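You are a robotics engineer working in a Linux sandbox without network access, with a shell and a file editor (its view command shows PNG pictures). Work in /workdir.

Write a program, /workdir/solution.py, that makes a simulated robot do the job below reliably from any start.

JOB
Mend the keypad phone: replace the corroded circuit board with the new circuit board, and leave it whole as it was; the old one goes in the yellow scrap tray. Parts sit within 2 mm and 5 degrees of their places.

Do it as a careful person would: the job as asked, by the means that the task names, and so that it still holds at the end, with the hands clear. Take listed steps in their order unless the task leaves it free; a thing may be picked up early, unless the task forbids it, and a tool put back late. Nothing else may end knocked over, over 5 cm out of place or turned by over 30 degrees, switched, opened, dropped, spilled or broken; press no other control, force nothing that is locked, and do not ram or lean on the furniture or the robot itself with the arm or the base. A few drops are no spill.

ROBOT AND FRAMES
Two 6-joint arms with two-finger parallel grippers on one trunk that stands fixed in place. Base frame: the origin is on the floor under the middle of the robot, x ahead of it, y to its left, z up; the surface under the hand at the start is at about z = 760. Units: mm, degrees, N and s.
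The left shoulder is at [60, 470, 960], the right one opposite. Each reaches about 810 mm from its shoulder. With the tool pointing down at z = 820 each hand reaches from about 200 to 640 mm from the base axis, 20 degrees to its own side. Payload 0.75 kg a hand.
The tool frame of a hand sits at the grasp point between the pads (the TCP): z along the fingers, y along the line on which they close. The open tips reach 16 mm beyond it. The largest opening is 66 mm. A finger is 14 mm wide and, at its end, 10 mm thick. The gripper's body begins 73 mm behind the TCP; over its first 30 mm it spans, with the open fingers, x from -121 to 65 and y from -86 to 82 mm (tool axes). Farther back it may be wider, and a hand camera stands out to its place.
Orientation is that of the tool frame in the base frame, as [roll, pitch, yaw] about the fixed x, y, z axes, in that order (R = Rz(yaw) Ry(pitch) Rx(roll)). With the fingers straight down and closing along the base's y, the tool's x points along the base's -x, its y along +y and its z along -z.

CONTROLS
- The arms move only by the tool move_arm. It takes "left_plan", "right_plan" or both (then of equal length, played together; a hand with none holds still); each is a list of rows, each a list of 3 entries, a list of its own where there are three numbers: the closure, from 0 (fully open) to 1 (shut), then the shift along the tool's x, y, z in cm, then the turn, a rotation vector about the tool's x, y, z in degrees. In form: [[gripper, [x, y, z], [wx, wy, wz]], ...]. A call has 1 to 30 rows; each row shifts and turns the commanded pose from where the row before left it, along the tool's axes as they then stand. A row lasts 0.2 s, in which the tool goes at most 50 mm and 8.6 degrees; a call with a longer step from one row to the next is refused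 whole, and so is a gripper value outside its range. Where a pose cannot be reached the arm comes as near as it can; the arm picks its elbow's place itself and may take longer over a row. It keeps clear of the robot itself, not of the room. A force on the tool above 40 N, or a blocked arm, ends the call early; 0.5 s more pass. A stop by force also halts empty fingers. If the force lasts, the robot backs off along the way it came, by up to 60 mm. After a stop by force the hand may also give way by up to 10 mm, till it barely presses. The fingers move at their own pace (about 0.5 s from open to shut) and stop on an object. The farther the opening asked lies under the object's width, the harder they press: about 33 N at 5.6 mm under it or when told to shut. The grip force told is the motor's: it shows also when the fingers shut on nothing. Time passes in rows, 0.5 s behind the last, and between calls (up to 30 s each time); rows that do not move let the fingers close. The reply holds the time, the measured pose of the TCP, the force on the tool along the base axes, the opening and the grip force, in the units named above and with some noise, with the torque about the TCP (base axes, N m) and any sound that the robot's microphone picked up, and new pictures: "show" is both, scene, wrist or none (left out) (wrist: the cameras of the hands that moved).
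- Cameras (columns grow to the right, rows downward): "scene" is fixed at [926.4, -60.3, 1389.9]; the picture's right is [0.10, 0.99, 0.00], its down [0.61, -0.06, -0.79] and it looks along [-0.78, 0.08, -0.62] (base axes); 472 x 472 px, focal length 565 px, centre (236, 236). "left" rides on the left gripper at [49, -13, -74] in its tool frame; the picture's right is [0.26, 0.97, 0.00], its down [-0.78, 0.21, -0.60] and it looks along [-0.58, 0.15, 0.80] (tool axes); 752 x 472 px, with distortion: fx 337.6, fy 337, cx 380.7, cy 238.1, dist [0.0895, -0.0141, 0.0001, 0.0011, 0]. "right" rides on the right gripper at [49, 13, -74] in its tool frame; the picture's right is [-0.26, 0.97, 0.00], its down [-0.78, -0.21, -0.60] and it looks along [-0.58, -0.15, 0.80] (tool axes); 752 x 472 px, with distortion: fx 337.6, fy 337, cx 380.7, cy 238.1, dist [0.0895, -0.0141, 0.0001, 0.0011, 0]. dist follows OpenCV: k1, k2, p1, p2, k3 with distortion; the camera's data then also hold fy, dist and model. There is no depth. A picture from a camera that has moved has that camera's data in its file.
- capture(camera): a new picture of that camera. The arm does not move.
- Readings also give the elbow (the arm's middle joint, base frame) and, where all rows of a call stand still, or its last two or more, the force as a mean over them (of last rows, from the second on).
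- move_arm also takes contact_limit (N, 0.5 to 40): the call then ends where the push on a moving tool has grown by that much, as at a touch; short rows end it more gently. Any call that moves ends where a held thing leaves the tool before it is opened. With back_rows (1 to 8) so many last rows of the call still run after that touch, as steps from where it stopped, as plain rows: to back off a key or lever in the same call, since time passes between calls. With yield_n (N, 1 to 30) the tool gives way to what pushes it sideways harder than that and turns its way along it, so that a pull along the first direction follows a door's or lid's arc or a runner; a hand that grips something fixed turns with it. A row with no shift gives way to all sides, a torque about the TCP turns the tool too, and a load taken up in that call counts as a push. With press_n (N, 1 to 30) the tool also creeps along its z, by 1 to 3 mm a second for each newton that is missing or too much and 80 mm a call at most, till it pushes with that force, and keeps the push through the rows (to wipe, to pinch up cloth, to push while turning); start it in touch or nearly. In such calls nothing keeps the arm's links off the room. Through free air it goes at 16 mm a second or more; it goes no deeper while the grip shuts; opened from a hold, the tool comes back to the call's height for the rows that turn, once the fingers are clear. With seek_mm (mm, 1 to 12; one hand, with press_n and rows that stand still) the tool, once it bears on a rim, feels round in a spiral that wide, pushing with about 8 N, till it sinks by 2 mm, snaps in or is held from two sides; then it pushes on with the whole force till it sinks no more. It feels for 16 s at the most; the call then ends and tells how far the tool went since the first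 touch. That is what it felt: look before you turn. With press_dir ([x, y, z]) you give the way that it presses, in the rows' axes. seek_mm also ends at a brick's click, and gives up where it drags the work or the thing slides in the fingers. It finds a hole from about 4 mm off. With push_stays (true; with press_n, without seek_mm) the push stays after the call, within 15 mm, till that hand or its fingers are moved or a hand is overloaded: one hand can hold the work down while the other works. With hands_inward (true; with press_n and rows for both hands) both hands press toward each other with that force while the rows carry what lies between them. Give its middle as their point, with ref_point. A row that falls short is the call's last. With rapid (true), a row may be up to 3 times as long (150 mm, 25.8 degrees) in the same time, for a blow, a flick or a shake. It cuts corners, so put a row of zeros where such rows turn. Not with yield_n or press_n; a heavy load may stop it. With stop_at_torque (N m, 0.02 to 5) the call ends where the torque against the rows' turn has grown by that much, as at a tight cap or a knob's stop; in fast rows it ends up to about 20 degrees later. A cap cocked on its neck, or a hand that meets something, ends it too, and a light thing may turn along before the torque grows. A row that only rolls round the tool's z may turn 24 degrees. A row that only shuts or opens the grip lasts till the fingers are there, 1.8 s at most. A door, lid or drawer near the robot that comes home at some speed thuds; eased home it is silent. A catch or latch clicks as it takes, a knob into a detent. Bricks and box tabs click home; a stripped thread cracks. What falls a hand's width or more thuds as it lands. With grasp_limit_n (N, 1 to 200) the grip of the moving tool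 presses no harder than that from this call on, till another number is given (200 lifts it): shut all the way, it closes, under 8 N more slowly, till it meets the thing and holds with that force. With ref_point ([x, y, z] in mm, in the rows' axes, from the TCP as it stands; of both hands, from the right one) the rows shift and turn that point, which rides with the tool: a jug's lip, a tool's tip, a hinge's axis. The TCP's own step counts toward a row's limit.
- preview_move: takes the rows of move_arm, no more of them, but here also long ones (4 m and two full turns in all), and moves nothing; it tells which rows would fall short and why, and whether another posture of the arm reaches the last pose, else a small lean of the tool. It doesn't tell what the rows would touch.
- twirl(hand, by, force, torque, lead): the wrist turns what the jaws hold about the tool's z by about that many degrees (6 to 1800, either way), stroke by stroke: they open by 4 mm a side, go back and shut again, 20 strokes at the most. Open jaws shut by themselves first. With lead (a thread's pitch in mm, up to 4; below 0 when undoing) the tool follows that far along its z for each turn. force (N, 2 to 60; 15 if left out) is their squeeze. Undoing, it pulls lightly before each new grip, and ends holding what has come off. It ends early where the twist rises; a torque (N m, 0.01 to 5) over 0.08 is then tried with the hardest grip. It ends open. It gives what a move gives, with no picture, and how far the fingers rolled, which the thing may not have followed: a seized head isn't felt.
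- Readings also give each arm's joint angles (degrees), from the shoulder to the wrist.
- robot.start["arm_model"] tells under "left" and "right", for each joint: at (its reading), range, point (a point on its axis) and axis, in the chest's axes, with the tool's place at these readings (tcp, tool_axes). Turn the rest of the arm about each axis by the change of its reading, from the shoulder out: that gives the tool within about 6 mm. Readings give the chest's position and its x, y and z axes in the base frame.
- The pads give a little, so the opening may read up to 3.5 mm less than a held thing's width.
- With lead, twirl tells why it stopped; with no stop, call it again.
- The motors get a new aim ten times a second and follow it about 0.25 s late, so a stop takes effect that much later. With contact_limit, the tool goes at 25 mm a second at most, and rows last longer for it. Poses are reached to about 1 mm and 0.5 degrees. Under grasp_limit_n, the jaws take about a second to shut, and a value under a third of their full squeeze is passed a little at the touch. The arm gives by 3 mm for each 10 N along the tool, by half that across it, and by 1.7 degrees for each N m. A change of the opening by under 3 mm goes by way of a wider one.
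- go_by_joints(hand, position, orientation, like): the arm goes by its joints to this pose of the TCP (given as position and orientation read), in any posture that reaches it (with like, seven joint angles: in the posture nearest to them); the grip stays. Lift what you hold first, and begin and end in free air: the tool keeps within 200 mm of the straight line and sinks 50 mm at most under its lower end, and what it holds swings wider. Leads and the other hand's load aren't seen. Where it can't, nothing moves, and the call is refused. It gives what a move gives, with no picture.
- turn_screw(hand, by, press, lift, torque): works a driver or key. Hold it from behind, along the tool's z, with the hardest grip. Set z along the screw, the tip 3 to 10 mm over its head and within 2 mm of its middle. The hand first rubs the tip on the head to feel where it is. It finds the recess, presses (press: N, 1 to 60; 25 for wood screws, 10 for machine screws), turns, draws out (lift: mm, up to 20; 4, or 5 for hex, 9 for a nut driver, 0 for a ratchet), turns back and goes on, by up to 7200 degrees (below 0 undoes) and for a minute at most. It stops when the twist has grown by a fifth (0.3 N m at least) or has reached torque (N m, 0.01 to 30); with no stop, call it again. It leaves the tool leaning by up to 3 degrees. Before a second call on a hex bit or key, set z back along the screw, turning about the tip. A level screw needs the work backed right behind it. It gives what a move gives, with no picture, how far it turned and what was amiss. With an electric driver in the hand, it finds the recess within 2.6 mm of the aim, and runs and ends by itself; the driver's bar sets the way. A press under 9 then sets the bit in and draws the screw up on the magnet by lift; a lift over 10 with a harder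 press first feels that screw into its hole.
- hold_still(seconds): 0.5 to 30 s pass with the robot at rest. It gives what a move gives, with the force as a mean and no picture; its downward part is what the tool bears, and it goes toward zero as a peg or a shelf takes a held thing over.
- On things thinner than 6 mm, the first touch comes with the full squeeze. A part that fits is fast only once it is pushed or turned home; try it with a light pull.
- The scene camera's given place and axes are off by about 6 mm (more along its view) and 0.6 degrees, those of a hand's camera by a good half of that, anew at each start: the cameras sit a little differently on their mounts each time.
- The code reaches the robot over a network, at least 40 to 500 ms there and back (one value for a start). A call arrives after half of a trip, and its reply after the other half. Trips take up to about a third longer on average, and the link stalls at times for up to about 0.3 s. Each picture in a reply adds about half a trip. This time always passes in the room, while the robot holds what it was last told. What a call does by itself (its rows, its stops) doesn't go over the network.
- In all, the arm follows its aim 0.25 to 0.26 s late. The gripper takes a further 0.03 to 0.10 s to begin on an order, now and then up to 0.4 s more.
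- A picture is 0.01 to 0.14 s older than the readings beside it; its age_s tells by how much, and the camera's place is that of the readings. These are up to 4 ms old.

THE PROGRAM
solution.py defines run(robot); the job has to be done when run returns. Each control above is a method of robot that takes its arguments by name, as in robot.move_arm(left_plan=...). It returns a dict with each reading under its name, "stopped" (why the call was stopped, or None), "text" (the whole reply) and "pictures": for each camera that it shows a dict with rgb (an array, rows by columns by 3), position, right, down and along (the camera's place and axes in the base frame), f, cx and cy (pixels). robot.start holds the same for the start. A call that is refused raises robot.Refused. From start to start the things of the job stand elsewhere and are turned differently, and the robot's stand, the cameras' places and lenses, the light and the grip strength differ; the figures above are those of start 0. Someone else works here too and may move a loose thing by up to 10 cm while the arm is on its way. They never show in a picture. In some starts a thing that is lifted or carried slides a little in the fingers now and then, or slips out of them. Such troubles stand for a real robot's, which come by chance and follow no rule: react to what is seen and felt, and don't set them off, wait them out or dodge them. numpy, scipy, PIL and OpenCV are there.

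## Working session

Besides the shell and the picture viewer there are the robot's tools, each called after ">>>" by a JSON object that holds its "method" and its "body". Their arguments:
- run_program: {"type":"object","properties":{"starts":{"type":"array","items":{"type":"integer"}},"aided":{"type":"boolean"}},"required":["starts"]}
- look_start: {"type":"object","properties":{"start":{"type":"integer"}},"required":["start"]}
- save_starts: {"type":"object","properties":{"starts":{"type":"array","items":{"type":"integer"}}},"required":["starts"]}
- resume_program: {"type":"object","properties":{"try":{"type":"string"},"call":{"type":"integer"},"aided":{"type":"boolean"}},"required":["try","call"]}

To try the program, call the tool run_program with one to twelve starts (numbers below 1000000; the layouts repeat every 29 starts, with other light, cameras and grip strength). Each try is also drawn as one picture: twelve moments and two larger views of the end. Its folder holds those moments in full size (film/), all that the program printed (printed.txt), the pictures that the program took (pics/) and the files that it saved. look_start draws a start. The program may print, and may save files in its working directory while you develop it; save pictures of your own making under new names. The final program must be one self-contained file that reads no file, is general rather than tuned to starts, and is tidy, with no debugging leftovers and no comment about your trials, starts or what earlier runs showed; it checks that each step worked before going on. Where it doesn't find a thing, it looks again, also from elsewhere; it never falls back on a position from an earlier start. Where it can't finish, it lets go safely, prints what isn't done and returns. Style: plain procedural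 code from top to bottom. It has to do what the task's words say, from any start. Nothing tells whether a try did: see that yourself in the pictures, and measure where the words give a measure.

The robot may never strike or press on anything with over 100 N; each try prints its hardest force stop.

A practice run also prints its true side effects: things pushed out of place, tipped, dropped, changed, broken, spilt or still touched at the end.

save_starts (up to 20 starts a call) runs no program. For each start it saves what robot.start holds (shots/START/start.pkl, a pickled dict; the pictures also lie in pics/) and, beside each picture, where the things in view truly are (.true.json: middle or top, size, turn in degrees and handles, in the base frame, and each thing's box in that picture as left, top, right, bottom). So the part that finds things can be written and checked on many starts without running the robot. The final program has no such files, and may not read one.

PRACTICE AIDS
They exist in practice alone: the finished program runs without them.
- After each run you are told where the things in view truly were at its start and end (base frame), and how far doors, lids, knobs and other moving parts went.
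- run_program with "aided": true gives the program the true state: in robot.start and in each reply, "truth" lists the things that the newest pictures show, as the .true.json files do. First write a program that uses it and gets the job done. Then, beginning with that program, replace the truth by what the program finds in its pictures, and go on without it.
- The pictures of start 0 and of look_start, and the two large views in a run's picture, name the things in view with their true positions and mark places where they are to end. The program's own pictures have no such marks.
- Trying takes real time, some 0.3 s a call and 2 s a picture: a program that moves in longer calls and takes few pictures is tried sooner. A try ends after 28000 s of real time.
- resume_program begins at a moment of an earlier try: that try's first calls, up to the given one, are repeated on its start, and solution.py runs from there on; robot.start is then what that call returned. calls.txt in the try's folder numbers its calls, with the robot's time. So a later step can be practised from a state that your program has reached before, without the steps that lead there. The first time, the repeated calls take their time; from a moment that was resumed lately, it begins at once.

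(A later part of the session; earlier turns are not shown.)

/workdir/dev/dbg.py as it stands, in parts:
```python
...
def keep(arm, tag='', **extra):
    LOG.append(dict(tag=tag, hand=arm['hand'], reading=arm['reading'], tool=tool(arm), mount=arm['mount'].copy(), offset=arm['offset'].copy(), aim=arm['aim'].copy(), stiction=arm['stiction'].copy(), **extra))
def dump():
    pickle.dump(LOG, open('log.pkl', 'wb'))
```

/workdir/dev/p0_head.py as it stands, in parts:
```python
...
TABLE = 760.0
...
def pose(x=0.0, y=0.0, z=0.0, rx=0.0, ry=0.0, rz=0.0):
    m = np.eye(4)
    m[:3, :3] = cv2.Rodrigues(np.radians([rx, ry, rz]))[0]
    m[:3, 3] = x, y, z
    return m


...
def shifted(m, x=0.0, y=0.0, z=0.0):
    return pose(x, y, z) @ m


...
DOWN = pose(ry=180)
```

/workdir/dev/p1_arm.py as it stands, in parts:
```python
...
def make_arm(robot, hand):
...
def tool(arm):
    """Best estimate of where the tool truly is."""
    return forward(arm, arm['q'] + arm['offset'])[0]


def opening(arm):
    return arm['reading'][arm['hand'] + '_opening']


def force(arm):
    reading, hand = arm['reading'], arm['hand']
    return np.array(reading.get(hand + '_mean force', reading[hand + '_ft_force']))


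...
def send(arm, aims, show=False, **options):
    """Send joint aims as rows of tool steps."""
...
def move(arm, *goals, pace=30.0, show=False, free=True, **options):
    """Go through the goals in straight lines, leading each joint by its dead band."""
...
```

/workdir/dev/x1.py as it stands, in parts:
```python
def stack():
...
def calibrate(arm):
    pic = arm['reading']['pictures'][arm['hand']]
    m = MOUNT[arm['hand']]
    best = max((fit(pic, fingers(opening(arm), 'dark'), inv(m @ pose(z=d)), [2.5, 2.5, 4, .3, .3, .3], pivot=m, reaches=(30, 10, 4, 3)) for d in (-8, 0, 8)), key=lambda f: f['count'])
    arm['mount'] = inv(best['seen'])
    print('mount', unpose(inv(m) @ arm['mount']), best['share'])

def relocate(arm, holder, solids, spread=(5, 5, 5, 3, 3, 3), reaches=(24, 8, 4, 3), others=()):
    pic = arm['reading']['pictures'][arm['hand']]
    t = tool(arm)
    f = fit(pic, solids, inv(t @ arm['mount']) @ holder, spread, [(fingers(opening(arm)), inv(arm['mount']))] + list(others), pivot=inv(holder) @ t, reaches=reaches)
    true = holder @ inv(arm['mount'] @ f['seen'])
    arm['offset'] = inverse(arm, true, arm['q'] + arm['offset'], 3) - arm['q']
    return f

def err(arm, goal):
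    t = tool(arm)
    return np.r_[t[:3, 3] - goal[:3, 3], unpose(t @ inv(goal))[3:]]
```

```bash
cd /workdir; cat dev/p2_fit.py dev/dbg.py dev/x1.py dev/e3.py dev/e4.py
```

```text
# ---------------------------------------------------------------- fitting solids to a picture's edges

COLOURS = dict(table=(135, 80, 76), plate=(190, 190, 190), plate_side=(125, 120, 118), blue=(95, 115, 170),
               blue_side=(65, 78, 118), dark=(58, 56, 54), black=(25, 25, 28), green=(75, 160, 100),
               shield=(225, 225, 222), steel=(175, 175, 182), sky=(120, 175, 235), yellow=(225, 185, 50), hidden=(0, 0, 0))
PAINT = {name: k for k, name in enumerate(COLOURS)}
RGB = np.array(list(COLOURS.values()), float)
CHANNELS = np.array([[0.58, 0.58, 0.58], [1.6, -1.6, 0], [-0.9, -0.9, 1.8]])


def rect(x0, x1, y0, y1, radius=0.0):
    corners = [(x1 - radius, y0 + radius), (x1 - radius, y1 - radius), (x0 + radius, y1 - radius), (x0 + radius, y0 + radius)]
    if not radius:
        return np.array(corners, float)
    arcs = np.radians(90 * np.arange(-1, 3)[:, None] + np.linspace(0, 90, 5))
    return np.vstack([np.c_[x + radius * np.cos(a), y + radius * np.sin(a)] for (x, y), a in zip(corners, arcs)])


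def disc(x, y, radius):
    angles = np.arange(10) * np.pi / 5
    return np.c_[x + radius * np.cos(angles), y + radius * np.sin(angles)]


def edge(a, b, spacing=2.5):
    """Points along a line, each with the line's direction."""
    count = max(1, round(norm(b - a) / spacing))
    return np.c_[a + np.outer((np.arange(count) + 0.5) / count, b - a), np.tile((b - a) / norm(b - a), (count, 1))]


def prism(outline, z0, z1, top, side=None, edges=True):
    """A convex solid: its planes, their paints and points on its edges."""
    ends = np.roll(outline, -1, 0)
    normals = (ends - outline)[:, ::-1] * [1, -1] / norm(ends - outline, axis=1)[:, None]
    walls = np.c_[normals, np.zeros(len(outline)), (normals * outline).sum(1)]
    levels = [z1, z0] if z1 - z0 > 0.5 else [z1]
    points = np.vstack([edge(np.r_[a, z], np.r_[b, z]) for a, b in zip(outline, ends) for z in levels])
    return dict(planes=np.vstack([[0, 0, 1, z1], [0, 0, -1, -z0], walls]), edges=points if edges else points[:0],
                paints=np.array([PAINT[top]] + [PAINT[side or top]] * (len(outline) + 1)))


def fingers(gap, paint='hidden'):
    solids = []
    for side in (-1, 1):
        flip, out = np.array([1, side, 1]), np.array([0, gap / 2, 0])
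        tip = (np.array([[8, 0, 16.6], [8, 0.8, 16.6], [-2.15, 0.8, 16.6], [-2.15, 0, 16.6]]) + out) * flip
        root = (np.array([[17.4, 4.2, -29.7], [17.4, 21.2, -29.7], [-18.1, 21.2, -29.7], [-18.1, 4.2, -29.7]]) + out) * flip
        planes = np.unique(ConvexHull(np.vstack([tip, tip + 1.8 * (root - tip)])).equations.round(6), axis=0) * [1, 1, 1, -1]
        points = np.vstack([edge(tip[0], tip[3], 1.0), edge(tip[1], tip[1] + 0.8 * (root[1] - tip[1]), 1.4),
                            edge(tip[3], tip[3] + 1.2 * (root[3] - tip[3]), 1.4)])
        solids.append(dict(planes=planes, paints=np.full(len(planes), PAINT[paint]), edges=points))
    return solids


def project(pic, points):
    x, y = points[..., 0] / points[..., 2], points[..., 1] / points[..., 2]
    k1, k2, p1, p2, k3 = pic.get('dist', np.zeros(5))
    r2 = x * x + y * y
    radial = 1 + r2 * (k1 + r2 * (k2 + r2 * k3))
    u = pic['f'] * (x * radial + 2 * p1 * x * y + p2 * (r2 + 2 * x * x)) + pic['cx'] - 0.5
    v = pic.get('fy', pic['f']) * (y * radial + p1 * (r2 + 2 * y * y) + 2 * p2 * x * y) + pic['cy'] - 0.5
    return np.stack([u, v], -1)


def rays(pic, pixels):
    lens = np.array([[pic['f'], 0, pic['cx'] - 0.5], [0, pic.get('fy', pic['f']), pic['cy'] - 0.5], [0, 0, 1]])
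    flat = cv2.undistortPoints(np.asarray(pixels, float).reshape(-1, 1, 2), lens, np.array(pic.get('dist', np.zeros(5)), float))
    return np.c_[flat.reshape(-1, 2), np.ones(len(flat))]


def cast(bodies, directions):
    """Depth and paint of the first solid that each camera ray meets."""
    depth, paint = np.full(len(directions), 1e9), np.zeros(len(directions), int)
    for solids, seen in bodies:
        origin, local = inv(seen)[:3, 3], directions @ seen[:3, :3]
        for solid in solids:
            normals = solid['planes'][:, :3]
            rate = local @ normals.T
            rate[np.abs(rate) < 1e-9] = 1e-9
            reach = (solid['planes'][:, 3] - normals @ origin) / rate
            entry = np.where(rate < 0, reach, -1e9)
            near = entry.max(1)
            hit = (near < np.where(rate > 0, reach, 1e9).min(1)) & (near > 0) & (near < depth)
            depth[hit], paint[hit] = near[hit], solid['paints'][entry[hit].argmax(1)]
    return depth, paint


def visible_edges(pic, solids, seen, others):
    """Edge points that show a change of colour: index, place, pixel, normal and that change."""
    edges = np.vstack([solid['edges'] for solid in solids])
    points = apply(seen, edges[:, :3])
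    index = np.flatnonzero((points[:, 2] > 15) & (norm(points[:, :2], axis=1) < 1.5 * points[:, 2]))
    pixels = project(pic, points[index])
    inside = ((pixels > 4) & (pixels < np.array(pic['rgb'].shape[1::-1]) - 5)).all(1)
    index, pixels = index[inside], pixels[inside]
    if len(index) == 0:
        return index, edges[index, :3], pixels, pixels, edges[index, :3]
    along = project(pic, points[index] + 0.1 * edges[index, 3:] @ seen[:3, :3].T) - pixels
    normals = along[:, ::-1] * [-1, 1] / (norm(along, axis=1)[:, None] + 1e-12)
    probes = np.vstack([pixels + gap * normals for gap in (-2.2, -0.3, 0.3, 2.2)])
    depth, paint = (a.reshape(4, -1) for a in cast([(solids, seen)] + list(others), rays(pic, probes)))
    keep = ((np.abs(depth[1:3].min(0) - points[index, 2]) < 1.5) & (paint != PAINT['hidden']).all(0)
            & (paint[0] == paint[1]) & (paint[1] != paint[2]) & (paint[2] == paint[3]))
    return index[keep], edges[index[keep], :3], pixels[keep], normals[keep], (RGB[paint[2]] - RGB[paint[1]])[keep]


def edge_strength(pic, pixels, normals, change, reach):
    """How strongly the picture changes in the expected way, in half pixels along each normal."""
    steps = np.arange(-reach - 3, reach + 3.01, 0.5)
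    image, profile = pic['rgb'].astype(np.float32), 0
    for aside in (-1.5, 0, 1.5):
        at = (pixels[:, None] + steps[:, None] * normals[:, None] + aside * (normals[:, ::-1] * [1, -1])[:, None]).astype(np.float32)
        profile = profile + cv2.remap(image, at[..., 0], at[..., 1], cv2.INTER_LINEAR, borderMode=cv2.BORDER_REPLICATE) / 3
    gradient = 2 * gaussian_filter1d(profile @ CHANNELS.T, 1.6, axis=1, order=1)[:, 6:-6]
    expected = change @ CHANNELS.T
    strength = (gradient * (expected / norm(expected, axis=1)[:, None])[:, None]).sum(2).clip(0)
    return steps[6:-6], strength * (strength / (norm(gradient, axis=2) + 1e-6)) ** 2


def nearest_peaks(steps, strength, centre, width):
    peak = (strength >= maximum_filter1d(strength, 3, axis=1)) & (strength > 2.0)
    peak[:, [0, -1]] = False
    score = peak * np.sqrt(strength) * np.exp(-0.5 * ((steps - centre[:, None]) / width) ** 2)
    k = score.argmax(1).clip(1, len(steps) - 2)
    a, b, c = (strength[np.arange(len(k)), k + d] for d in (-1, 0, 1))
    return steps[k] + (0.25 * (a - c) / np.minimum(a - 2 * b + c, -1e-6)).clip(-0.5, 0.5), score.max(1) > 1e-3


def fit(pic, solids, guess, spread, others=(), pivot=np.eye(4), reaches=(24, 8, 4, 3)):
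    """Fit a body's pose in the camera's frame; spread is the doubt of the guess along and about the pivot's axes."""
    random, seen, prior = np.random.default_rng(0), guess, np.array(spread, float) ** -2
    for reach in reaches:
        index, points, pixels, normals, change = visible_edges(pic, solids, seen, others)
        if len(points) < 12:
            return dict(seen=guess, share=0.0, count=0, doubt=np.array(spread, float))
        steps, strength = edge_strength(pic, pixels, normals, change, reach)
        nudged = [project(pic, apply(seen @ pivot @ pose(*d) @ inv(pivot), points)) for d in 0.01 * np.eye(6)]
        jac = 100 * ((np.array(nudged) - pixels) * normals).sum(2).T
        moved, step = unpose(inv(guess @ pivot) @ seen @ pivot), np.zeros(6)
        if reach > 5:
            ridges = strength.clip(0, 12) / 12 * (strength >= maximum_filter1d(strength, 5, axis=1))
            cloud = inv(np.diag(prior) + jac.T @ jac / len(jac) / (reach / 2) ** 2)
            for blur in np.geomspace(reach / 5, 1, 5):
                reward = np.pad((5 * blur * gaussian_filter1d(ridges, 2 * blur, axis=1)).clip(0, 1), ((0, 0), (1, 1)))
                tries = random.multivariate_normal(step, cloud, 1200)
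                cells = np.rint(2 * (tries @ jac.T + reach) + 1).astype(int).clip(0, len(steps) + 1)
                score = reward[np.arange(len(jac)), cells].mean(1) - 0.005 * (tries + moved) ** 2 @ prior
                best = tries[np.argsort(-score)[:30]]
                step, cloud = best.mean(0), 1.5 * np.cov(best.T) + 0.05 * cloud
        for width in (2.0, 1.5, 1.0, 1.0):
            found, ok = nearest_peaks(steps, strength, jac @ step, width)
            weight = ok * (1 - ((found - jac @ step) / (2 * width)) ** 2).clip(0) ** 2 / 4
            information = (jac.T * weight) @ jac + np.diag(prior)
            step = np.linalg.solve(information, (jac.T * weight) @ found - prior * moved)
        seen = seen @ pivot @ pose(*step) @ inv(pivot)
    good = ok & (np.abs(found - jac @ step) < 1.2)
    return dict(seen=seen, share=good.mean(), count=good.sum(), doubt=np.sqrt(np.diag(inv(information))),
                dbg=dict(idx=index, P=points, uv=pixels + normals * found[:, None], nrm=normals, good=good, ok=ok, e=found - jac @ step))


import pickle
np.set_printoptions(precision=2, suppress=True, linewidth=200)
LOG = []
def keep(arm, tag='', **extra):
    LOG.append(dict(tag=tag, hand=arm['hand'], reading=arm['reading'], tool=tool(arm), mount=arm['mount'].copy(), offset=arm['offset'].copy(), aim=arm['aim'].copy(), stiction=arm['stiction'].copy(), **extra))
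def dump():
    pickle.dump(LOG, open('log.pkl', 'wb'))


def stack():
    return [prism(rect(-74.7,74.7,-47.6,47.6),0,10.7,'plate','plate_side'),
      prism(rect(-59.5,59.5,-26.5,26.5,7.3),32.8,42,'blue','blue_side'),
      prism(rect(-59,59,-26,26,7),26.2,32.8,'dark'),
      prism(rect(-59,59,-26,26,7),21,26.2,'blue','blue_side'),
      prism(rect(37.9,47.5,-4.9,4.9),42,42.01,'black'),
      prism(rect(-69.7,-59,-16.8,16.8),10.7,21.7,'dark'),
      prism(disc(-64.9,10,2.8),21.7,22,'steel'),
      prism(disc(-64.9,-10,2.8),21.7,22,'steel')]

def calibrate(arm):
    pic = arm['reading']['pictures'][arm['hand']]
    m = MOUNT[arm['hand']]
    best = max((fit(pic, fingers(opening(arm), 'dark'), inv(m @ pose(z=d)), [2.5, 2.5, 4, .3, .3, .3], pivot=m, reaches=(30, 10, 4, 3)) for d in (-8, 0, 8)), key=lambda f: f['count'])
    arm['mount'] = inv(best['seen'])
    print('mount', unpose(inv(m) @ arm['mount']), best['share'])

def relocate(arm, holder, solids, spread=(5, 5, 5, 3, 3, 3), reaches=(24, 8, 4, 3), others=()):
    pic = arm['reading']['pictures'][arm['hand']]
    t = tool(arm)
    f = fit(pic, solids, inv(t @ arm['mount']) @ holder, spread, [(fingers(opening(arm)), inv(arm['mount']))] + list(others), pivot=inv(holder) @ t, reaches=reaches)
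    true = holder @ inv(arm['mount'] @ f['seen'])
    arm['offset'] = inverse(arm, true, arm['q'] + arm['offset'], 3) - arm['q']
    return f

def err(arm, goal):
    t = tool(arm)
    return np.r_[t[:3, 3] - goal[:3, 3], unpose(t @ inv(goal))[3:]]

def run(robot):
    arms = {h: make_arm(robot, h) for h in ('left', 'right')}
    c = [t for t in robot.start['truth'] if t['name'] == 'keypad phone holder'][0]['centre']
    holder = pose(c[0], c[1], TABLE)
    arm, other = (arms['left'], arms['right']) if c[1] > 0 else (arms['right'], arms['left'])
    for a in (arm, other): calibrate(a)
    move(other, pose(280, 330 * other['side'], 1050) @ DOWN)
    goal = holder @ pose(-20, 0, 130) @ DOWN
    move(arm, goal, show=True)
    S = stack()
    f = relocate(arm, holder, S, (8, 8, 8, 4, 4, 4), (50, 20, 8, 4, 3)); keep(arm, 'first')
    print('first', err(arm, goal), f['share'], arm['offset'])
    rng = np.random.default_rng(1)
    for k in range(8):
        goal = holder @ pose(*(rng.uniform(-1, 1, 3) * [6, 6, 10] + [-10, 0, 80])) @ DOWN
        for it in range(3):
            move(arm, goal, pace=6, show=True)
            e0 = err(arm, goal)
            f = relocate(arm, holder, S); keep(arm, 'servo')
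            print(k, it, 'read', e0.round(1), 'seen', err(arm, goal).round(1), round(f['share'], 2), 'off', arm['offset'].round(1), 'st', arm['stiction'].round(1), arm['reading']['time'])
    dump()

def run(robot):
    arms = {h: make_arm(robot, h) for h in ('left', 'right')}
    c = [t for t in robot.start['truth'] if t['name'] == 'keypad phone holder'][0]['centre']
    holder = pose(c[0], c[1], TABLE)
    arm, other = (arms['left'], arms['right']) if c[1] > 0 else (arms['right'], arms['left'])
    move(other, pose(280, 330 * other['side'], 1050) @ DOWN)
    move(arm, holder @ pose(-20, 0, 130) @ DOWN)
    a0 = arm['q'] + SAG
    amp = np.array([0.6, 2.0, 1.1, 0.7, 0.8, 0.8])
    rec = []
    seq = list(np.arange(0, 1.01, .1)) + list(np.arange(.9, -1.01, -.1)) + list(np.arange(-.9, 1.01, .1)) + [-1, 1, -1, .8, -.8, .8, -.9, .9]
    for s in seq:
        r = send(arm, [a0 + s * amp])
        rec.append((r['time'], s * amp, arm['q'] + SAG - a0))
    for s0, s1 in [(.9, -1), (-1, 1), (1, -1), (-1, .8), (.8, -.8)]:
        r = send(arm, [a0 + s * amp for s in np.linspace(s0, s1, 11)[1:]])
        rec.append((r['time'], s1 * amp, arm['q'] + SAG - a0))
    pickle.dump(rec, open('log.pkl', 'wb'))
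```

```bash
cd /workdir; cat dev/geo.py dev/kin.py dev/mont.py; cat dev/vis0.py | head -220; cat shots/0/pics/000_scene.true.json
```

```text
import pickle, numpy as np, cv2, sys
from scipy.spatial.transform import Rotation as Rot
from scipy.optimize import least_squares
sys.path.insert(0,'/workdir/dev')
from mont import mont
np.set_printoptions(precision=2,suppress=True,linewidth=160)
def T(R=np.eye(3),p=(0,0,0)):
    M=np.eye(4); M[:3,:3]=R; M[:3,3]=p; return M
inv=np.linalg.inv
def ap(M,P): return np.asarray(P,float)@M[:3,:3].T+M[:3,3]
def ex(v): return T(Rot.from_rotvec(v[3:6],degrees=True).as_matrix(),v[:3])
def lg(M): return np.r_[M[:3,3],Rot.from_matrix(M[:3,:3]).as_rotvec(degrees=True)]
def campose(p):
    return T(Rot.from_matrix(np.c_[p['right'],p['down'],p['along']]).as_matrix(),p['position'])
def toolpose(r,h):
    return T(Rot.from_euler('xyz',r[h+'_orientation'],degrees=True).as_matrix(),r[h+'_position'])
def proj(p,P):
    x=P[...,0]/P[...,2]; y=P[...,1]/P[...,2]
    k1,k2,p1,p2,k3=p.get('dist',[0]*5)
    r2=x*x+y*y; k=1+r2*(k1+r2*(k2+r2*k3))
    return np.stack([p['f']*(x*k+2*p1*x*y+p2*(r2+2*x*x))+p['cx']-.5,p.get('fy',p['f'])*(y*k+p1*(r2+2*y*y)+2*p2*x*y)+p['cy']-.5],-1)
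def rays(p,uv):
    K=np.array([[p['f'],0,p['cx']-.5],[0,p.get('fy',p['f']),p['cy']-.5],[0,0,1]])
    n=cv2.undistortPoints(np.asarray(uv,float).reshape(-1,1,2),K,np.array(p.get('dist',[0]*5),float)).reshape(-1,2)
    return np.c_[n,np.ones(len(n))]
def onplane(p,C,uv,z):
    d=rays(p,uv)@C[:3,:3].T
    return C[:3,3]+d*((z-C[2,3])/d[:,2])[:,None]
def ortho(p,C,z,x0,x1,y0,y1,s=6,grid=True,gamma=1):
    xs=np.arange(x0,x1,1/s); ys=np.arange(y1,y0,-1/s)
    X,Y=np.meshgrid(xs,ys)
    uv=proj(p,ap(inv(C),np.stack([X,Y,np.full_like(X,z)],-1))).astype(np.float32)
    im=cv2.remap(np.ascontiguousarray(p['rgb'][:,:,::-1]),uv[...,0],uv[...,1],cv2.INTER_CUBIC)
    im=(255*(im/255.)**gamma).astype(np.uint8)
    if grid:
        o=im.copy()
        for x in range(int(np.ceil(x0/10))*10,int(x1)+1,10):
            cv2.line(o,(int((x-x0)*s),0),(int((x-x0)*s),im.shape[0]),(0,255,255),1); cv2.putText(im,str(x),(int((x-x0)*s)+2,im.shape[0]-4),0,.4,(0,255,255),1)
        for y in range(int(np.ceil(y0/10))*10,int(y1)+1,10):
            cv2.line(o,(0,int((y1-y)*s)),(im.shape[1],int((y1-y)*s)),(0,255,255),1); cv2.putText(im,str(y),(2,int((y1-y)*s)-2),0,.4,(0,255,255),1)
        im=cv2.addWeighted(im,.75,o,.25,0)
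    return im
def load(run):
    return pickle.load(open(run+'/log.pkl','rb'))
from geo import *
def fk(m,q):
    M=np.eye(4)
    for j in range(7):
        a=np.array(m['axis'][j]); p=np.array(m['point'][j])
        if not a.any(): continue
        R=Rot.from_rotvec(a/np.linalg.norm(a)*(q[j]-m['at'][j]),degrees=True).as_matrix()
        M=M@T(R,p-R@p)
    return T(p=(0,0,960))@M@T(Rot.from_matrix(np.array(m['tool_axes']).T).as_matrix(),m['tcp'])
ACT=[0,1,3,4,5,6]
def jacq(m,q):
    M=fk(m,q)
    return np.array([lg(inv(M)@fk(m,q+np.eye(7)[j]*.01))*100 for j in ACT]).T
def ik(m,M,q):
    q=np.array(q,float)
    for i in range(5):
        q[ACT]+=np.linalg.solve(jacq(m,q),lg(inv(fk(m,q))@M))
    return q
import sys, cv2, numpy as np
def mont(ims, cols=2, out='tmp/a.png', labels=None, scale=1.0):
    ims=[cv2.resize(i,None,fx=scale,fy=scale,interpolation=cv2.INTER_CUBIC if scale>1 else cv2.INTER_AREA) if scale!=1 else i.copy() for i in ims]
    h=max(i.shape[0] for i in ims); w=max(i.shape[1] for i in ims)
    rows=(len(ims)+cols-1)//cols
    g=np.zeros((rows*h,cols*w,3),np.uint8)
    for k,i in enumerate(ims):
        if i.ndim==2: i=cv2.cvtColor(i,cv2.COLOR_GRAY2BGR)
        if labels: cv2.putText(i,str(labels[k]),(4,16),0,0.5,(0,255,255),1,cv2.LINE_AA)
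        g[k//cols*h:k//cols*h+i.shape[0],k%cols*w:k%cols*w+i.shape[1]]=i
    cv2.imwrite(out,g)
if __name__=='__main__':
    cols=int(sys.argv[1]); sc=float(sys.argv[2]); fs=sys.argv[3:]
    mont([cv2.imread(f) for f in fs],cols,labels=[f.split('/')[-1] for f in fs],scale=sc)
from geo import *
from scipy.spatial import ConvexHull
from scipy.ndimage import gaussian_filter1d, maximum_filter1d

COL = dict(table=(135,80,76), plate=(190,190,190), plateside=(125,120,118), blue=(95,115,170), blueside=(65,78,118), dark=(58,56,54), black=(25,25,28),
           green=(75,160,100), shield=(225,225,222), steel=(175,175,182), finger=(45,43,42))
NAMES = list(COL)
RGB = np.array([COL[n] for n in NAMES], float)

def rect(x0,x1,y0,y1,r=0,n=4):
    if r==0: return np.array([[x1,y0],[x1,y1],[x0,y1],[x0,y0]],float)
    pts=[]
    for k,(cx,cy) in enumerate([(x1-r,y0+r),(x1-r,y1-r),(x0+r,y1-r),(x0+r,y0+r)]):
        a=np.radians(90*(k-1)+np.linspace(0,90,n+1))
        pts.append(np.c_[cx+r*np.cos(a),cy+r*np.sin(a)])
    return np.vstack(pts)
def disc(x,y,r,n=10):
    a=np.arange(n)*2*np.pi/n
    return np.c_[x+r*np.cos(a),y+r*np.sin(a)]
def prism(poly,z0,z1,top,side=None,step=2.5,use=True):
    e=np.roll(poly,-1,0)-poly; L=np.linalg.norm(e,axis=1); t=e/L[:,None]
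    n=np.c_[t[:,1],-t[:,0],np.zeros(len(t))]
    planes=np.vstack([[0,0,1,z1],[0,0,-1,-z0],np.c_[n,(n[:,:2]*poly).sum(1)]])
    mats=np.array([NAMES.index(top)]+[NAMES.index(side or top)]*(len(t)+1))
    P=[];D=[]
    for a,d,l in zip(poly,t,L):
        k=max(1,int(round(l/step)))
        q=a+np.outer((np.arange(k)+.5)*l/k,d)
        for z in ([z1,z0] if z1-z0>.5 else [z1]):
            P.append(np.c_[q,np.full(k,z)]); D.append(np.tile([d[0],d[1],0],(k,1)))
    P=np.vstack(P);D=np.vstack(D)
    if not use: P=P[:0];D=D[:0]
    return dict(planes=planes,mats=mats,P=P,D=D)
def hull(pts,mat):
    eq=np.unique(ConvexHull(pts).equations.round(6),axis=0)
    return dict(planes=np.c_[eq[:,:3],-eq[:,3]],mats=np.full(len(eq),NAMES.index(mat)),P=np.zeros((0,3)),D=np.zeros((0,3)))
def cast(bodies,d):
    depth=np.full(len(d),1e9); mat=np.zeros(len(d),int)
    for model,M in bodies:
        o=inv(M)[:3,3]; dd=d@M[:3,:3]
        for s in model:
            n=s['planes'][:,:3]; den=dd@n.T
            den[np.abs(den)<1e-9]=1e-9
            t=(s['planes'][:,3]-n@o)/den
            ti=np.where(den<0,t,-1e9); face=ti.argmax(1); tin=ti.max(1)
            hit=(tin<np.where(den>0,t,1e9).min(1))&(tin>0)&(tin<depth)
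            depth[hit]=tin[hit]; mat[hit]=s['mats'][face[hit]]
    return depth,mat
W=np.array([[.58,.58,.58],[1.6,-1.6,0],[-.9,-.9,1.8]])
def samples(pic,model,M,others):
    P=np.vstack([s['P'] for s in model]); D=np.vstack([s['D'] for s in model])
    idx=np.arange(len(P))
    Pc=ap(M,P); ok=(Pc[:,2]>15)&(np.hypot(Pc[:,0],Pc[:,1])<1.5*Pc[:,2])
    idx=idx[ok]; Pc=Pc[ok]
    uv=proj(pic,Pc); t=proj(pic,Pc+.1*D[idx]@M[:3,:3].T)-uv; t/=np.linalg.norm(t,axis=1)[:,None]+1e-12
    h,w=pic['rgb'].shape[:2]
    ok=(uv[:,0]>4)&(uv[:,0]<w-5)&(uv[:,1]>4)&(uv[:,1]<h-5)
    idx,Pc,uv,t=idx[ok],Pc[ok],uv[ok],t[ok]
    n=np.c_[-t[:,1],t[:,0]]
    if not len(idx): return idx,P[idx],uv,n,np.zeros((0,3))
    bodies=[(model,M)]+list(others)
    offs=(-2.2,-.3,.3,2.2)
    dep,mat=cast(bodies,rays(pic,np.vstack([uv+o*n for o in offs])))
    dep=dep.reshape(4,-1); mat=mat.reshape(4,-1)
    near=np.minimum(dep[1],dep[2])
    ok=(np.abs(near-Pc[:,2])<1.5)&(mat[1]!=mat[2])&(mat[0]==mat[1])&(mat[2]==mat[3])&(mat!=NAMES.index('finger')).all(0)
    return idx[ok],P[idx[ok]],uv[ok],n[ok],(RGB[mat[2]]-RGB[mat[1]])[ok]
def profiles(pic,uv,n,diff,R):
    s=np.arange(-R-3,R+3.01,.5); t=np.c_[n[:,1],-n[:,0]]
    img=pic['rgb'].astype(np.float32)
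    I=0
    for a in (-1.5,0,1.5):
        q=(uv[:,None]+s[None,:,None]*n[:,None]+a*t[:,None]).astype(np.float32)
        I=I+cv2.remap(img,q[...,0],q[...,1],cv2.INTER_LINEAR,borderMode=cv2.BORDER_REPLICATE)/3
    g=gaussian_filter1d(I@W.T,1.6,axis=1,order=1)[:,6:-6]*2
    w=diff@W.T; w/=np.linalg.norm(w,axis=1)[:,None]
    G=(g*w[:,None]).sum(2); mag=np.linalg.norm(g,axis=2)
    return s[6:-6],np.maximum(G,0)*np.clip(G/(mag+1e-6),0,1)**2
def peaks(s,G,centre,width):
    top=(G>=maximum_filter1d(G,3,axis=1))&(G>2.5); top[:,[0,-1]]=False
    sc=top*np.sqrt(G)*np.exp(-.5*((s[None]-centre[:,None])/width)**2)
    k=np.clip(sc.argmax(1),1,len(s)-2); i=np.arange(len(G))
    a,b,c=G[i,k-1],G[i,k],G[i,k+1]
    return s[k]+.25*(a-c)/np.minimum(a-2*b+c,-1e-6), sc.max(1)>1e-3
def jac(pic,M,A,P,n):
    uv=proj(pic,ap(M,P))
    return np.stack([((proj(pic,ap(M@A@ex(np.eye(6)[k]*.01)@inv(A),P))-uv)*n).sum(1)*100 for k in range(6)],1)
def fit(pic,model,M0,sigma,others=(),A=np.eye(4),reach=(24,8,4,3)):
    rng=np.random.default_rng(0); sigma=np.array(sigma,float); M=M0.copy()
    for R in reach:
        idx,P,uv,n,diff=samples(pic,model,M,others)
        if len(idx)<10: return None
        s,G=profiles(pic,uv,n,diff,R); J=jac(pic,M,A,P,n)
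        now=lg(inv(A)@inv(M0)@M@A); d=np.zeros(6)
        if R>5:
            S=np.minimum(G,12)/12*(G>=maximum_filter1d(G,5,axis=1))
            cov=inv(np.diag(sigma**-2)+J.T@J/len(J)/(R/2)**2); i=np.arange(len(J))
            for blur in np.geomspace(R/5,1,5):
                Sb=np.pad(np.minimum(gaussian_filter1d(S,2*blur,axis=1)*5*blur,1),((0,0),(1,1)))
                X=rng.multivariate_normal(d,cov,1200)
                k=np.clip(np.rint((X@J.T+R)*2).astype(int)+1,0,len(s)+1)
                sc=Sb[i,k].mean(1)-.005*(((X+now)/sigma)**2).sum(1)
                best=X[np.argsort(-sc)[:30]]; d=best.mean(0); cov=1.5*np.cov(best.T)+.05*cov
        for width in (2.,1.5,1.,1.):
            off,ok=peaks(s,G,J@d,width); e=off-J@d
            w=ok*np.clip(1-(e/(2*width))**2,0,1)**2
            H=(J.T*w)@J/4+np.diag(sigma**-2)
            d=np.linalg.solve(H,(J.T*w)@off/4-now/sigma**2)
        M=M@A@ex(d)@inv(A)
    e=off-J@d; good=ok&(np.abs(e)<1.2)
    return dict(M=M,q=good.mean(),n=int(good.sum()),sd=np.sqrt(np.diag(inv(H))),rms=np.sqrt((e[good]**2).mean()) if good.any() else 9,idx=idx,P=P,uv=uv+n*off[:,None],nrm=n,good=good,ok=ok,e=e)
def draw(pic,f,sc=2,crop=True):
    im=cv2.resize((255*(pic['rgb'][:,:,::-1]/255.)**.8).astype(np.uint8),None,fx=sc,fy=sc,interpolation=cv2.INTER_CUBIC)
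    for ff in (f if isinstance(f,list) else [f]):
        if ff is None: continue
        uv=(proj(pic,ap(ff['M'],ff['P']))+.5)*sc-.5
        for q,g in zip(uv,ff['good']): cv2.circle(im,(int(q[0]*16),int(q[1]*16)),14,(0,255,0) if g else (0,0,255),-1,cv2.LINE_AA,4)
    return im

def calib(fn,q,free,views,iters=4,sigma=(5,5,5,3,3,3),reach=(4,3),psig=3.,verbose=True):
    """views: list of dict(pic,M,others, fn optional)"""
    q=dict(q)
    for it in range(iters):
        n=len(free); H=np.eye(n)/psig**2; b=np.zeros(n); fs=[]
        for v in views:
            g=v.get('fn',fn); model=g(q)
            f=fit(v['pic'],model,v['M'],sigma,v.get('others',()),reach=reach); fs.append(f)
            if f is None: continue
            v['M']=f['M']; w=f['ok']*np.clip(1-(f['e']/3)**2,0,1)**2
            uv=proj(v['pic'],ap(f['M'],f['P'])); e=((f['uv']-uv)*f['nrm']).sum(1)
            Jp=jac(v['pic'],f['M'],np.eye(4),f['P'],f['nrm']); Jq=[]
            for k in free:
                P=np.vstack([s['P'] for s in g({**q,k:q[k]+1e-5})])[f['idx']]
                Jq.append(((proj(v['pic'],ap(f['M'],P))-uv)*f['nrm']).sum(1)*1e5)
            Jq=np.array(Jq).T; Jq[np.abs(Jq)>100]=0
            Hp=inv((Jp.T*w)@Jp+np.diag(np.array(sigma,float)**-2)); X=(Jq.T*w)@Jp
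            H+=(Jq.T*w)@Jq-X@Hp@X.T; b+=(Jq.T*w)@e-X@Hp@((Jp.T*w)@e)
        d=np.linalg.solve(H,b); sd=np.sqrt(np.diag(inv(H)))
        for k,x in zip(free,d): q[k]+=x
    if verbose:
        print(', '.join(f'{k}={q[k]:.2f}({s:.2f})' for k,s in zip(free,sd)))
        print('q',np.array([f['q'] if f else 0 for f in fs]),'rms',np.array([f['rms'] if f else 0 for f in fs]))
    return q,fs

MOUNT={'left':ex(np.array([48.55,-12.86,-73.33,-31.16,-24.01,72.44])),'right':ex(np.array([48.55,12.86,-73.33,-25.66,-33.36,100.8]))}
FQ=dict(a=5.2,a2=5.2,t=1.2,zt=18.,b1=20.,b2=20.,c=22.,y0=0.,y1=1.)
def fingers(q,opening,mat='finger'):
    out=[]
    for s in (-1,1):
        y=opening/2+q['y0']
        tip=np.array([[q['a'],y,q['zt']],[q['a'],y+q['t'],q['zt']],[-q['a2'],y+q['t'],q['zt']],[-q['a2'],y,q['zt']]])*[1,s,1]
        base=np.array([[q['b1'],y+q['y1'],-30],[q['b1'],y+q['c'],-30],[-q['b2'],y+q['c'],-30],[-q['b2'],y+q['y1'],-30]])*[1,s,1]
        h=hull(np.vstack([tip,tip+(base-tip)*1.8]),mat)
        if mat!='finger':
            P=[];D=[]
            for a,b,k,e in [(tip[0],tip[3],10,1),(tip[1],base[1],30,.8),(tip[3],base[3],40,1.2)]:
                P.append(a+np.outer((np.arange(k)+.5)/k*e,b-a)); D.append(np.tile((b-a)/np.linalg.norm(b-a),(k,1)))
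            h['P']=np.vstack(P);h['D']=np.vstack(D)
        out.append(h)
    return out
{"time_s": 0.0, "things": [{"name": "new circuit board", "centre": [463.0, 187.0, 765.0], "size": [42.0, 108.0, 5.0], "yaw": 151.0, "tilt": 3, "foot_top_z": [760.0, 770.0], "box": [336, 362, 421, 410]}, {"name": "inner frame", "centre": [350.0, -50.0, 792.0], "size": [52.0, 118.0, 11.0], "yaw": -90.0, "tilt": 0, "foot_top_z": [786.0, 797.0], "box": [180, 338, 218, 359]}, {"name": "blue back cover", "centre": [350.0, -50.0, 798.0], "size": [53.0, 119.0, 9.0], "yaw": -90.0, "tilt": 0, "foot_top_z": [793.0, 802.0], "box": [177, 289, 219, 355]}, {"name": "yellow scrap tray", "top": [350.0, -215.0, 764.0], "size": [76.0, 140.0], "yaw": -90.0}, {"name": "board rest", "centre": [431.0, 101.0, 765.0], "size": [64.0, 120.0, 11.0], "yaw": -63.0, "tilt": 0, "foot_top_z": [760.0, 771.0], "box": [267, 334, 357, 413]}, {"name": "keypad phone holder", "centre": [350.0, -50.0, 774.0], "size": [96.0, 150.0, 28.0], "yaw": -90.0, "tilt": 0, "foot_top_z": [760.0, 788.0], "box": [164, 295, 236, 381]}, {"name": "yellow scrap tray", "centre": [350.0, -215.0, 771.0], "size": [85.0, 150.0, 22.0], "yaw": -90.0, "tilt": 0, "foot_top_z": [760.0, 782.0], "box": [44, 299, 116, 391]}, {"name": "spare battery", "centre": [565.0, -110.0, 763.0], "size": [50.0, 75.0, 6.0], "yaw": -90.0, "tilt": 0, "foot_top_z": [760.0, 765.0], "box": [136, 447, 179, 472]}, {"name": "charging plug", "centre": [423.0, -380.0, 763.0], "size": [11.0, 6.0, 24.0], "yaw": -90.0, "tilt": 90, "foot_top_z": [760.0, 766.0]}, {"name": "spare battery", "centre": [565.0, -175.0, 763.0], "size": [50.0, 75.0, 6.0], "yaw": -90.0, "tilt": 0, "foot_top_z": [760.0, 765.0], "box": [81, 453, 125, 472]}, {"name": "spare battery", "centre": [565.0, -240.0,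 763.0], "size": [50.0, 75.0, 6.0], "yaw": -90.0, "tilt": 0, "foot_top_z": [760.0, 765.0], "box": [25, 458, 70, 472]}, {"name": "phone with a flat battery", "centre": [550.0, -310.0, 764.0], "size": [72.0, 9.0, 152.0], "yaw": 90.0, "tilt": 90, "foot_top_z": [760.0, 768.0], "box": [0, 424, 26, 472]}]}
```

View /workdir/start0/pics/000_scene.png

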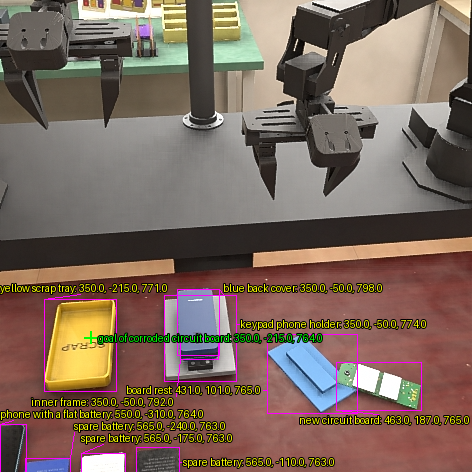

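```bash
cd /workdir; cat > dev/e5.py <<'EOF'

def grip(arm, value, rows=2, show=False, **options):
    arm['grip'] = value
    return send(arm, [arm['aim'].copy()] * rows, show, **options)

def note(arm, tag, ref=None):
    t = tool(arm)
    r = arm['reading']
    print(tag, 't', r['time'], 'tool', (inv(ref) @ t)[:3, 3].round(1) if ref is not None else t[:3,3].round(1), 'F', force(arm).round(1), 'open', opening(arm), 'gf', r[arm['hand'] + '_gripper_force'], r['stopped'] or '', [l for l in r['text'].split('\n') if 'sound' in l.lower() or 'heard' in l.lower()])
    keep(arm, tag)

def run(robot):
    arms = {h: make_arm(robot, h) for h in ('left', 'right')}
    c = [t for t in robot.start['truth'] if t['name'] == 'keypad phone holder'][0]['centre']
    holder = pose(c[0], c[1], TABLE)
    arm, other = (arms['left'], arms['right']) if c[1] > 0 else (arms['right'], arms['left'])
    for a in (arm, other): calibrate(a)
    move(other, pose(280, 330 * other['side'], 1050) @ DOWN)
    goal = holder @ pose(0, 0, 130) @ DOWN
    move(arm, goal, show=True)
    S = stack()
    f = relocate(arm, holder, S, (8, 8, 8, 4, 4, 4), (50, 20, 8, 4, 3)); note(arm, 'first', holder)
    for z in (85, 66, 58, 52):
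        goal = holder @ pose(0, 0, z) @ DOWN
        move(arm, goal, pace=6, show=True)
        f = relocate(arm, holder, S); note(arm, 'servo', holder); print(err(arm, goal), f['share'])
    grip(arm, 1.0, 4, show=True); note(arm, 'grip', holder)
    print(arm['reading']['text'][:900])
    t0 = tool(arm)
    for dz in (3, 6, 9, 12, 16, 20, 30, 45):
        move(arm, shifted(t0, z=dz), pace=4, free=False, show=dz in (9, 20, 45)); note(arm, 'lift%d' % dz, holder)
    move(arm, shifted(t0, x=-20, y=-70, z=60), show=True); note(arm, 'aside', holder)
    move(arm, shifted(t0, x=130, y=-60, z=45), shifted(t0, x=130, y=-60, z=-28), pace=12, show=True); note(arm, 'down', holder)
    move(arm, shifted(t0, x=130, y=-60, z=-33), pace=3, free=False); note(arm, 'down', holder)
    grip(arm, 0.0, 3, show=True); note(arm, 'open', holder)
    move(arm, shifted(t0, x=130, y=-60, z=45), show=True); note(arm, 'up', holder)
    for p in [(0, 0, 110), (0, 0, 70), (50, 0, 90), (-50, 0, 70), (0, 40, 80), (0, -40, 80)]:
        move(arm, holder @ pose(*p) @ DOWN, show=True); note(arm, 'look', holder)
    dump()
EOF
cd dev; cat p0_head.py p1_arm.py p2_fit.py dbg.py x1.py e5.py > ../solution.py
```

```text
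(no output)
```

>>> {"method": "run_program", "body": {"starts": [0], "aided": true}}

```text
start 0: the program ran to its end; ended at 67 s after 26 calls; force stops 0; side effects: none; picture: runs/009_start0/film.png
truly, at the start (base frame, mm): new circuit board middle [463.0, 187.0, 765.0], turned 151.0 degrees; inner frame middle [350.0, -50.0, 792.0], turned -90.0 degrees; blue back cover middle [350.0, -50.0, 798.0], turned -90.0 degrees; yellow scrap tray top [350.0, -215.0, 764.0], turned -90.0 degrees; board rest middle [431.0, 101.0, 765.0], turned -63.0 degrees; keypad phone holder middle [350.0, -50.0, 774.0], turned -90.0 degrees; yellow scrap tray middle [350.0, -215.0, 771.0], turned -90.0 degrees; spare battery middle [565.0, -110.0, 763.0], turned -90.0 degrees; charging plug middle [423.0, -380.0, 763.0], turned -90.0 degrees; spare battery middle [565.0, -175.0, 763.0], turned -90.0 degrees; spare battery middle [565.0, -240.0, 763.0], turned -90.0 degrees; phone with a flat battery middle [550.0, -310.0, 764.0], turned 90.0 degrees
truly, at the end (base frame, mm): new circuit board middle [463.0, 187.0, 765.0], turned 151.0 degrees; keypad phone battery middle [334.0, -50.0, 797.0], turned -90.0 degrees; inner frame middle [350.0, -50.0, 792.0], turned -90.0 degrees; blue back cover middle [481.0, -107.0, 774.0], turned -90.0 degrees; yellow scrap tray top [350.0, -215.0, 764.0], turned -90.0 degrees; keypad phone holder middle [350.0, -50.0, 774.0], turned -90.0 degrees; yellow scrap tray middle [350.0, -215.0, 771.0], turned -90.0 degrees; board rest middle [431.0, 101.0, 765.0], turned -63.0 degrees; spare battery middle [565.0, -110.0, 763.0], turned -90.0 degrees; spare battery middle [565.0, -175.0, 763.0], turned -90.0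 degrees; spare battery middle [565.0, -240.0, 763.0], turned -90.0 degrees; phone with a flat battery middle [550.0, -310.0, 764.0], turned 90.0 degrees; bamboo spudger middle [791.0, -105.0, 761.0], turned 164.0 degrees
rvo t 18.5 tool [ 0.   0.1 53.5] F [0.8 0.7 1.7] open 65.9 gf 0.1  []
[ 0.04  0.1   1.45  0.07  0.2  -0.03] 0.9951456310679612
grip t 21.3 tool [ 1.2  0.2 53.5] F [0.5 0.1 5.1] open 52.0 gf 33.1  []
time: 21.3
left_position: [276.5, 331.4, 1053.6]
left_orientation: [-178.8, 0.7, 179.9]
left_ft_force: [1.3, 0.0, 0.2]
left_mean force: [0.89, -0.77, -0.15]
left_wrist_torque: [0.0, -0.01, 0.01]
left_opening: 66.3
left_gripper_force: 0.1
left_joint angles: [31.9, -20.0, 0.0, 111.7, 0.8, 87.1, 31.8]
left_elbow: [19.8, 496.3, 1261.1]
right_position: [350.9, -49.3, 814.6]
right_orientation: [179.7, 0.1, -178.4]
right_ft_force: [1.5, 1.5, 8.4]
right_mean force: [0.47, 0.09, 5.13]
right_wrist_torque: [-0.15, -0.05, 0.0]
right_opening: 52.0
right_gripper_force: 33.1
right_joint angles: [55.2, 41.0, 0.0, 75.3, 0.3, 63.4, 53.4]
right_elbow: [199.4, -272.4, 1145.0]
right joints allow a turn about the tool's z of: [120.0, -220.0]
chest position: [-0.9, 0.6, 959.9]
chest axes: [[1.0, 0.0, 0.0001], [0.0, 1.0, 0.0], [-0.0001, 0.0, 1.0]]
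lift3 t 23.1 tool [ 4.2  3.4 63. ] F [-0.8 -1.1 -2.5] open 52.0 gf 32.8  ['heard: pop']
lift6 t 25.7 tool [ 1.4 -2.  57.4] F [-0.3 -0.8 -0.1] open 52.0 gf 33.3  []
lift9 t 27.5 tool [ 5.1  3.7 68.1] F [-0.6  0.2 -2.9] open 52.0 gf 33.5  []
lift12 t 29.6 tool [ 2.8  1.5 69.7] F [ 2.3  3.5 -1.2] open 52.0 gf 32.6  []
lift16 t 31.2 tool [ 0.8  0.3 69.6] F [ 2.5  3.8 -2.3] open 52.0 gf 33.3  []
lift20 t 32.8 tool [ 2.7  3.4 80.1] F [-0.3  0.1 -1.6] open 52.0 gf 32.6  []
lift30 t 34.9 tool [ 3.9  3.7 89.8] F [ 0.3  2.3 -2.1] open 52.0 gf 32.9  []
lift45 t 36.9 tool [  3.8   2.9 106.1] F [ 0.9  1.8 -2.3] open 52.0 gf 32.8  []
aside t 39.1 tool [-17.9 -71.6 118.2] F [ 2.5  3.9 -0.7] open 52.0 gf 33.3  []
down t 44.9 tool [130.9 -57.6  28.3] F [-1.7 -1.6  4.1] open 52.0 gf 32.9  []
down t 47.1 tool [131.7 -57.3  27.3] F [-1.5 -2.1 12.3] open 52.0 gf 33.6  []
open t 50.1 tool [131.6 -57.4  27.8] F [-1.8 -1.8  0. ] open 66.1 gf 0.1  []
up t 52.4 tool [131.7 -55.4  97.2] F [-0.1  0.3 -2.2] open 66.1 gf 0.1  []
look t 55.0 tool [  1.   -4.  108.1] F [ 3.5  4.2 -0.3] open 66.1 gf 0.0  []
look t 57.8 tool [-0.8  2.4 67.6] F [0.7 0.3 1.3] open 66.1 gf 0.0  []
look t 59.8 tool [48.3  1.3 87.5] F [-3.9 -4.3 -0.8] open 66.1 gf 0.1  []
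look t 62.3 tool [-49.9   1.   74.8] F [ 3.6  3.8 -1.1] open 66.1 gf 0.0  []
look t 64.5 tool [-3.3 36.6 77.7] F [-2.7 -4.9  1.1] open 66.1 gf 0.0  []
look t 66.7 tool [  3.2 -36.7  80.7] F [ 3.3  4.2 -1.3] open 66.1 gf 0.0  []
```

```bash
cd /workdir; ls runs/009_start0/pics/*.png | tr '\n' ' '; head -8 runs/009_start0/printed.txt; cat runs/009_start0/calls.txt | cut -c1-150; F=$(ls runs/009_start0/pics/*right.png | tail -6); python3 dev/mont.py 2 1 $F
```

```text
runs/009_start0/pics/000_left.png runs/009_start0/pics/000_right.png runs/009_start0/pics/000_scene.png runs/009_start0/pics/002_right.png runs/009_start0/pics/004_right.png runs/009_start0/pics/005_right.png runs/009_start0/pics/007_right.png runs/009_start0/pics/008_right.png runs/009_start0/pics/009_right.png runs/009_start0/pics/013_right.png runs/009_start0/pics/017_right.png runs/009_start0/pics/020_right.png runs/009_start0/pics/021_right.png runs/009_start0/pics/022_right.png runs/009_start0/pics/025_right.png runs/009_start0/pics/026_right.png runs/009_start0/pics/028_right.png runs/009_start0/pics/029_right.png runs/009_start0/pics/030_right.png runs/009_start0/pics/032_right.png runs/009_start0/pics/033_right.png runs/009_start0/pics/034_right.png mount [ 2.07 -0.68 -5.32 -0.08 -0.07 -0.09] 0.9691358024691358
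mount [ 2.88  0.17 -2.87  0.06  0.18  0.11] 0.9506172839506173
first t 7.2 tool [ -0.9  -1.4 129.8] F [-0.4 -0.7  0.7] open 65.9 gf 0.0  []
servo t 10.8 tool [-2.1 -1.1 82.4] F [0. 1. 1.] open 65.9 gf 0.1  []
[-2.08 -1.05 -2.61 -0.62  0.76  0.36] 1.0
servo t 14.0 tool [ 1.2 -1.8 65.5] F [-1.2 -2.   0.7] open 65.9 gf 0.1  []
[ 1.2  -1.76 -0.46 -0.81 -0.15  0.17] 0.9855769230769231
servo t 16.3 tool [ 1.   1.  60.4] F [0.6 0.6 1.8] open 65.9 gf 0.1  []
1 3.8 s move_arm
2 7.2 s move_arm
3 10.8 s move_arm
4 14.0 s move_arm
5 16.3 s move_arm
6 18.5 s move_arm
7 21.3 s move_arm
8 23.1 s move_arm
9 25.7 s move_arm
10 27.5 s move_arm
11 29.6 s move_arm
12 31.2 s move_arm
13 32.8 s move_arm
14 34.9 s move_arm
15 36.9 s move_arm
16 39.1 s move_arm
17 44.9 s move_arm
18 47.1 s move_arm
19 50.1 s move_arm
20 52.4 s move_arm
21 55.0 s move_arm
22 57.8 s move_arm
23 59.8 s move_arm
24 62.3 s move_arm
25 64.5 s move_arm
26 66.7 s move_arm
```

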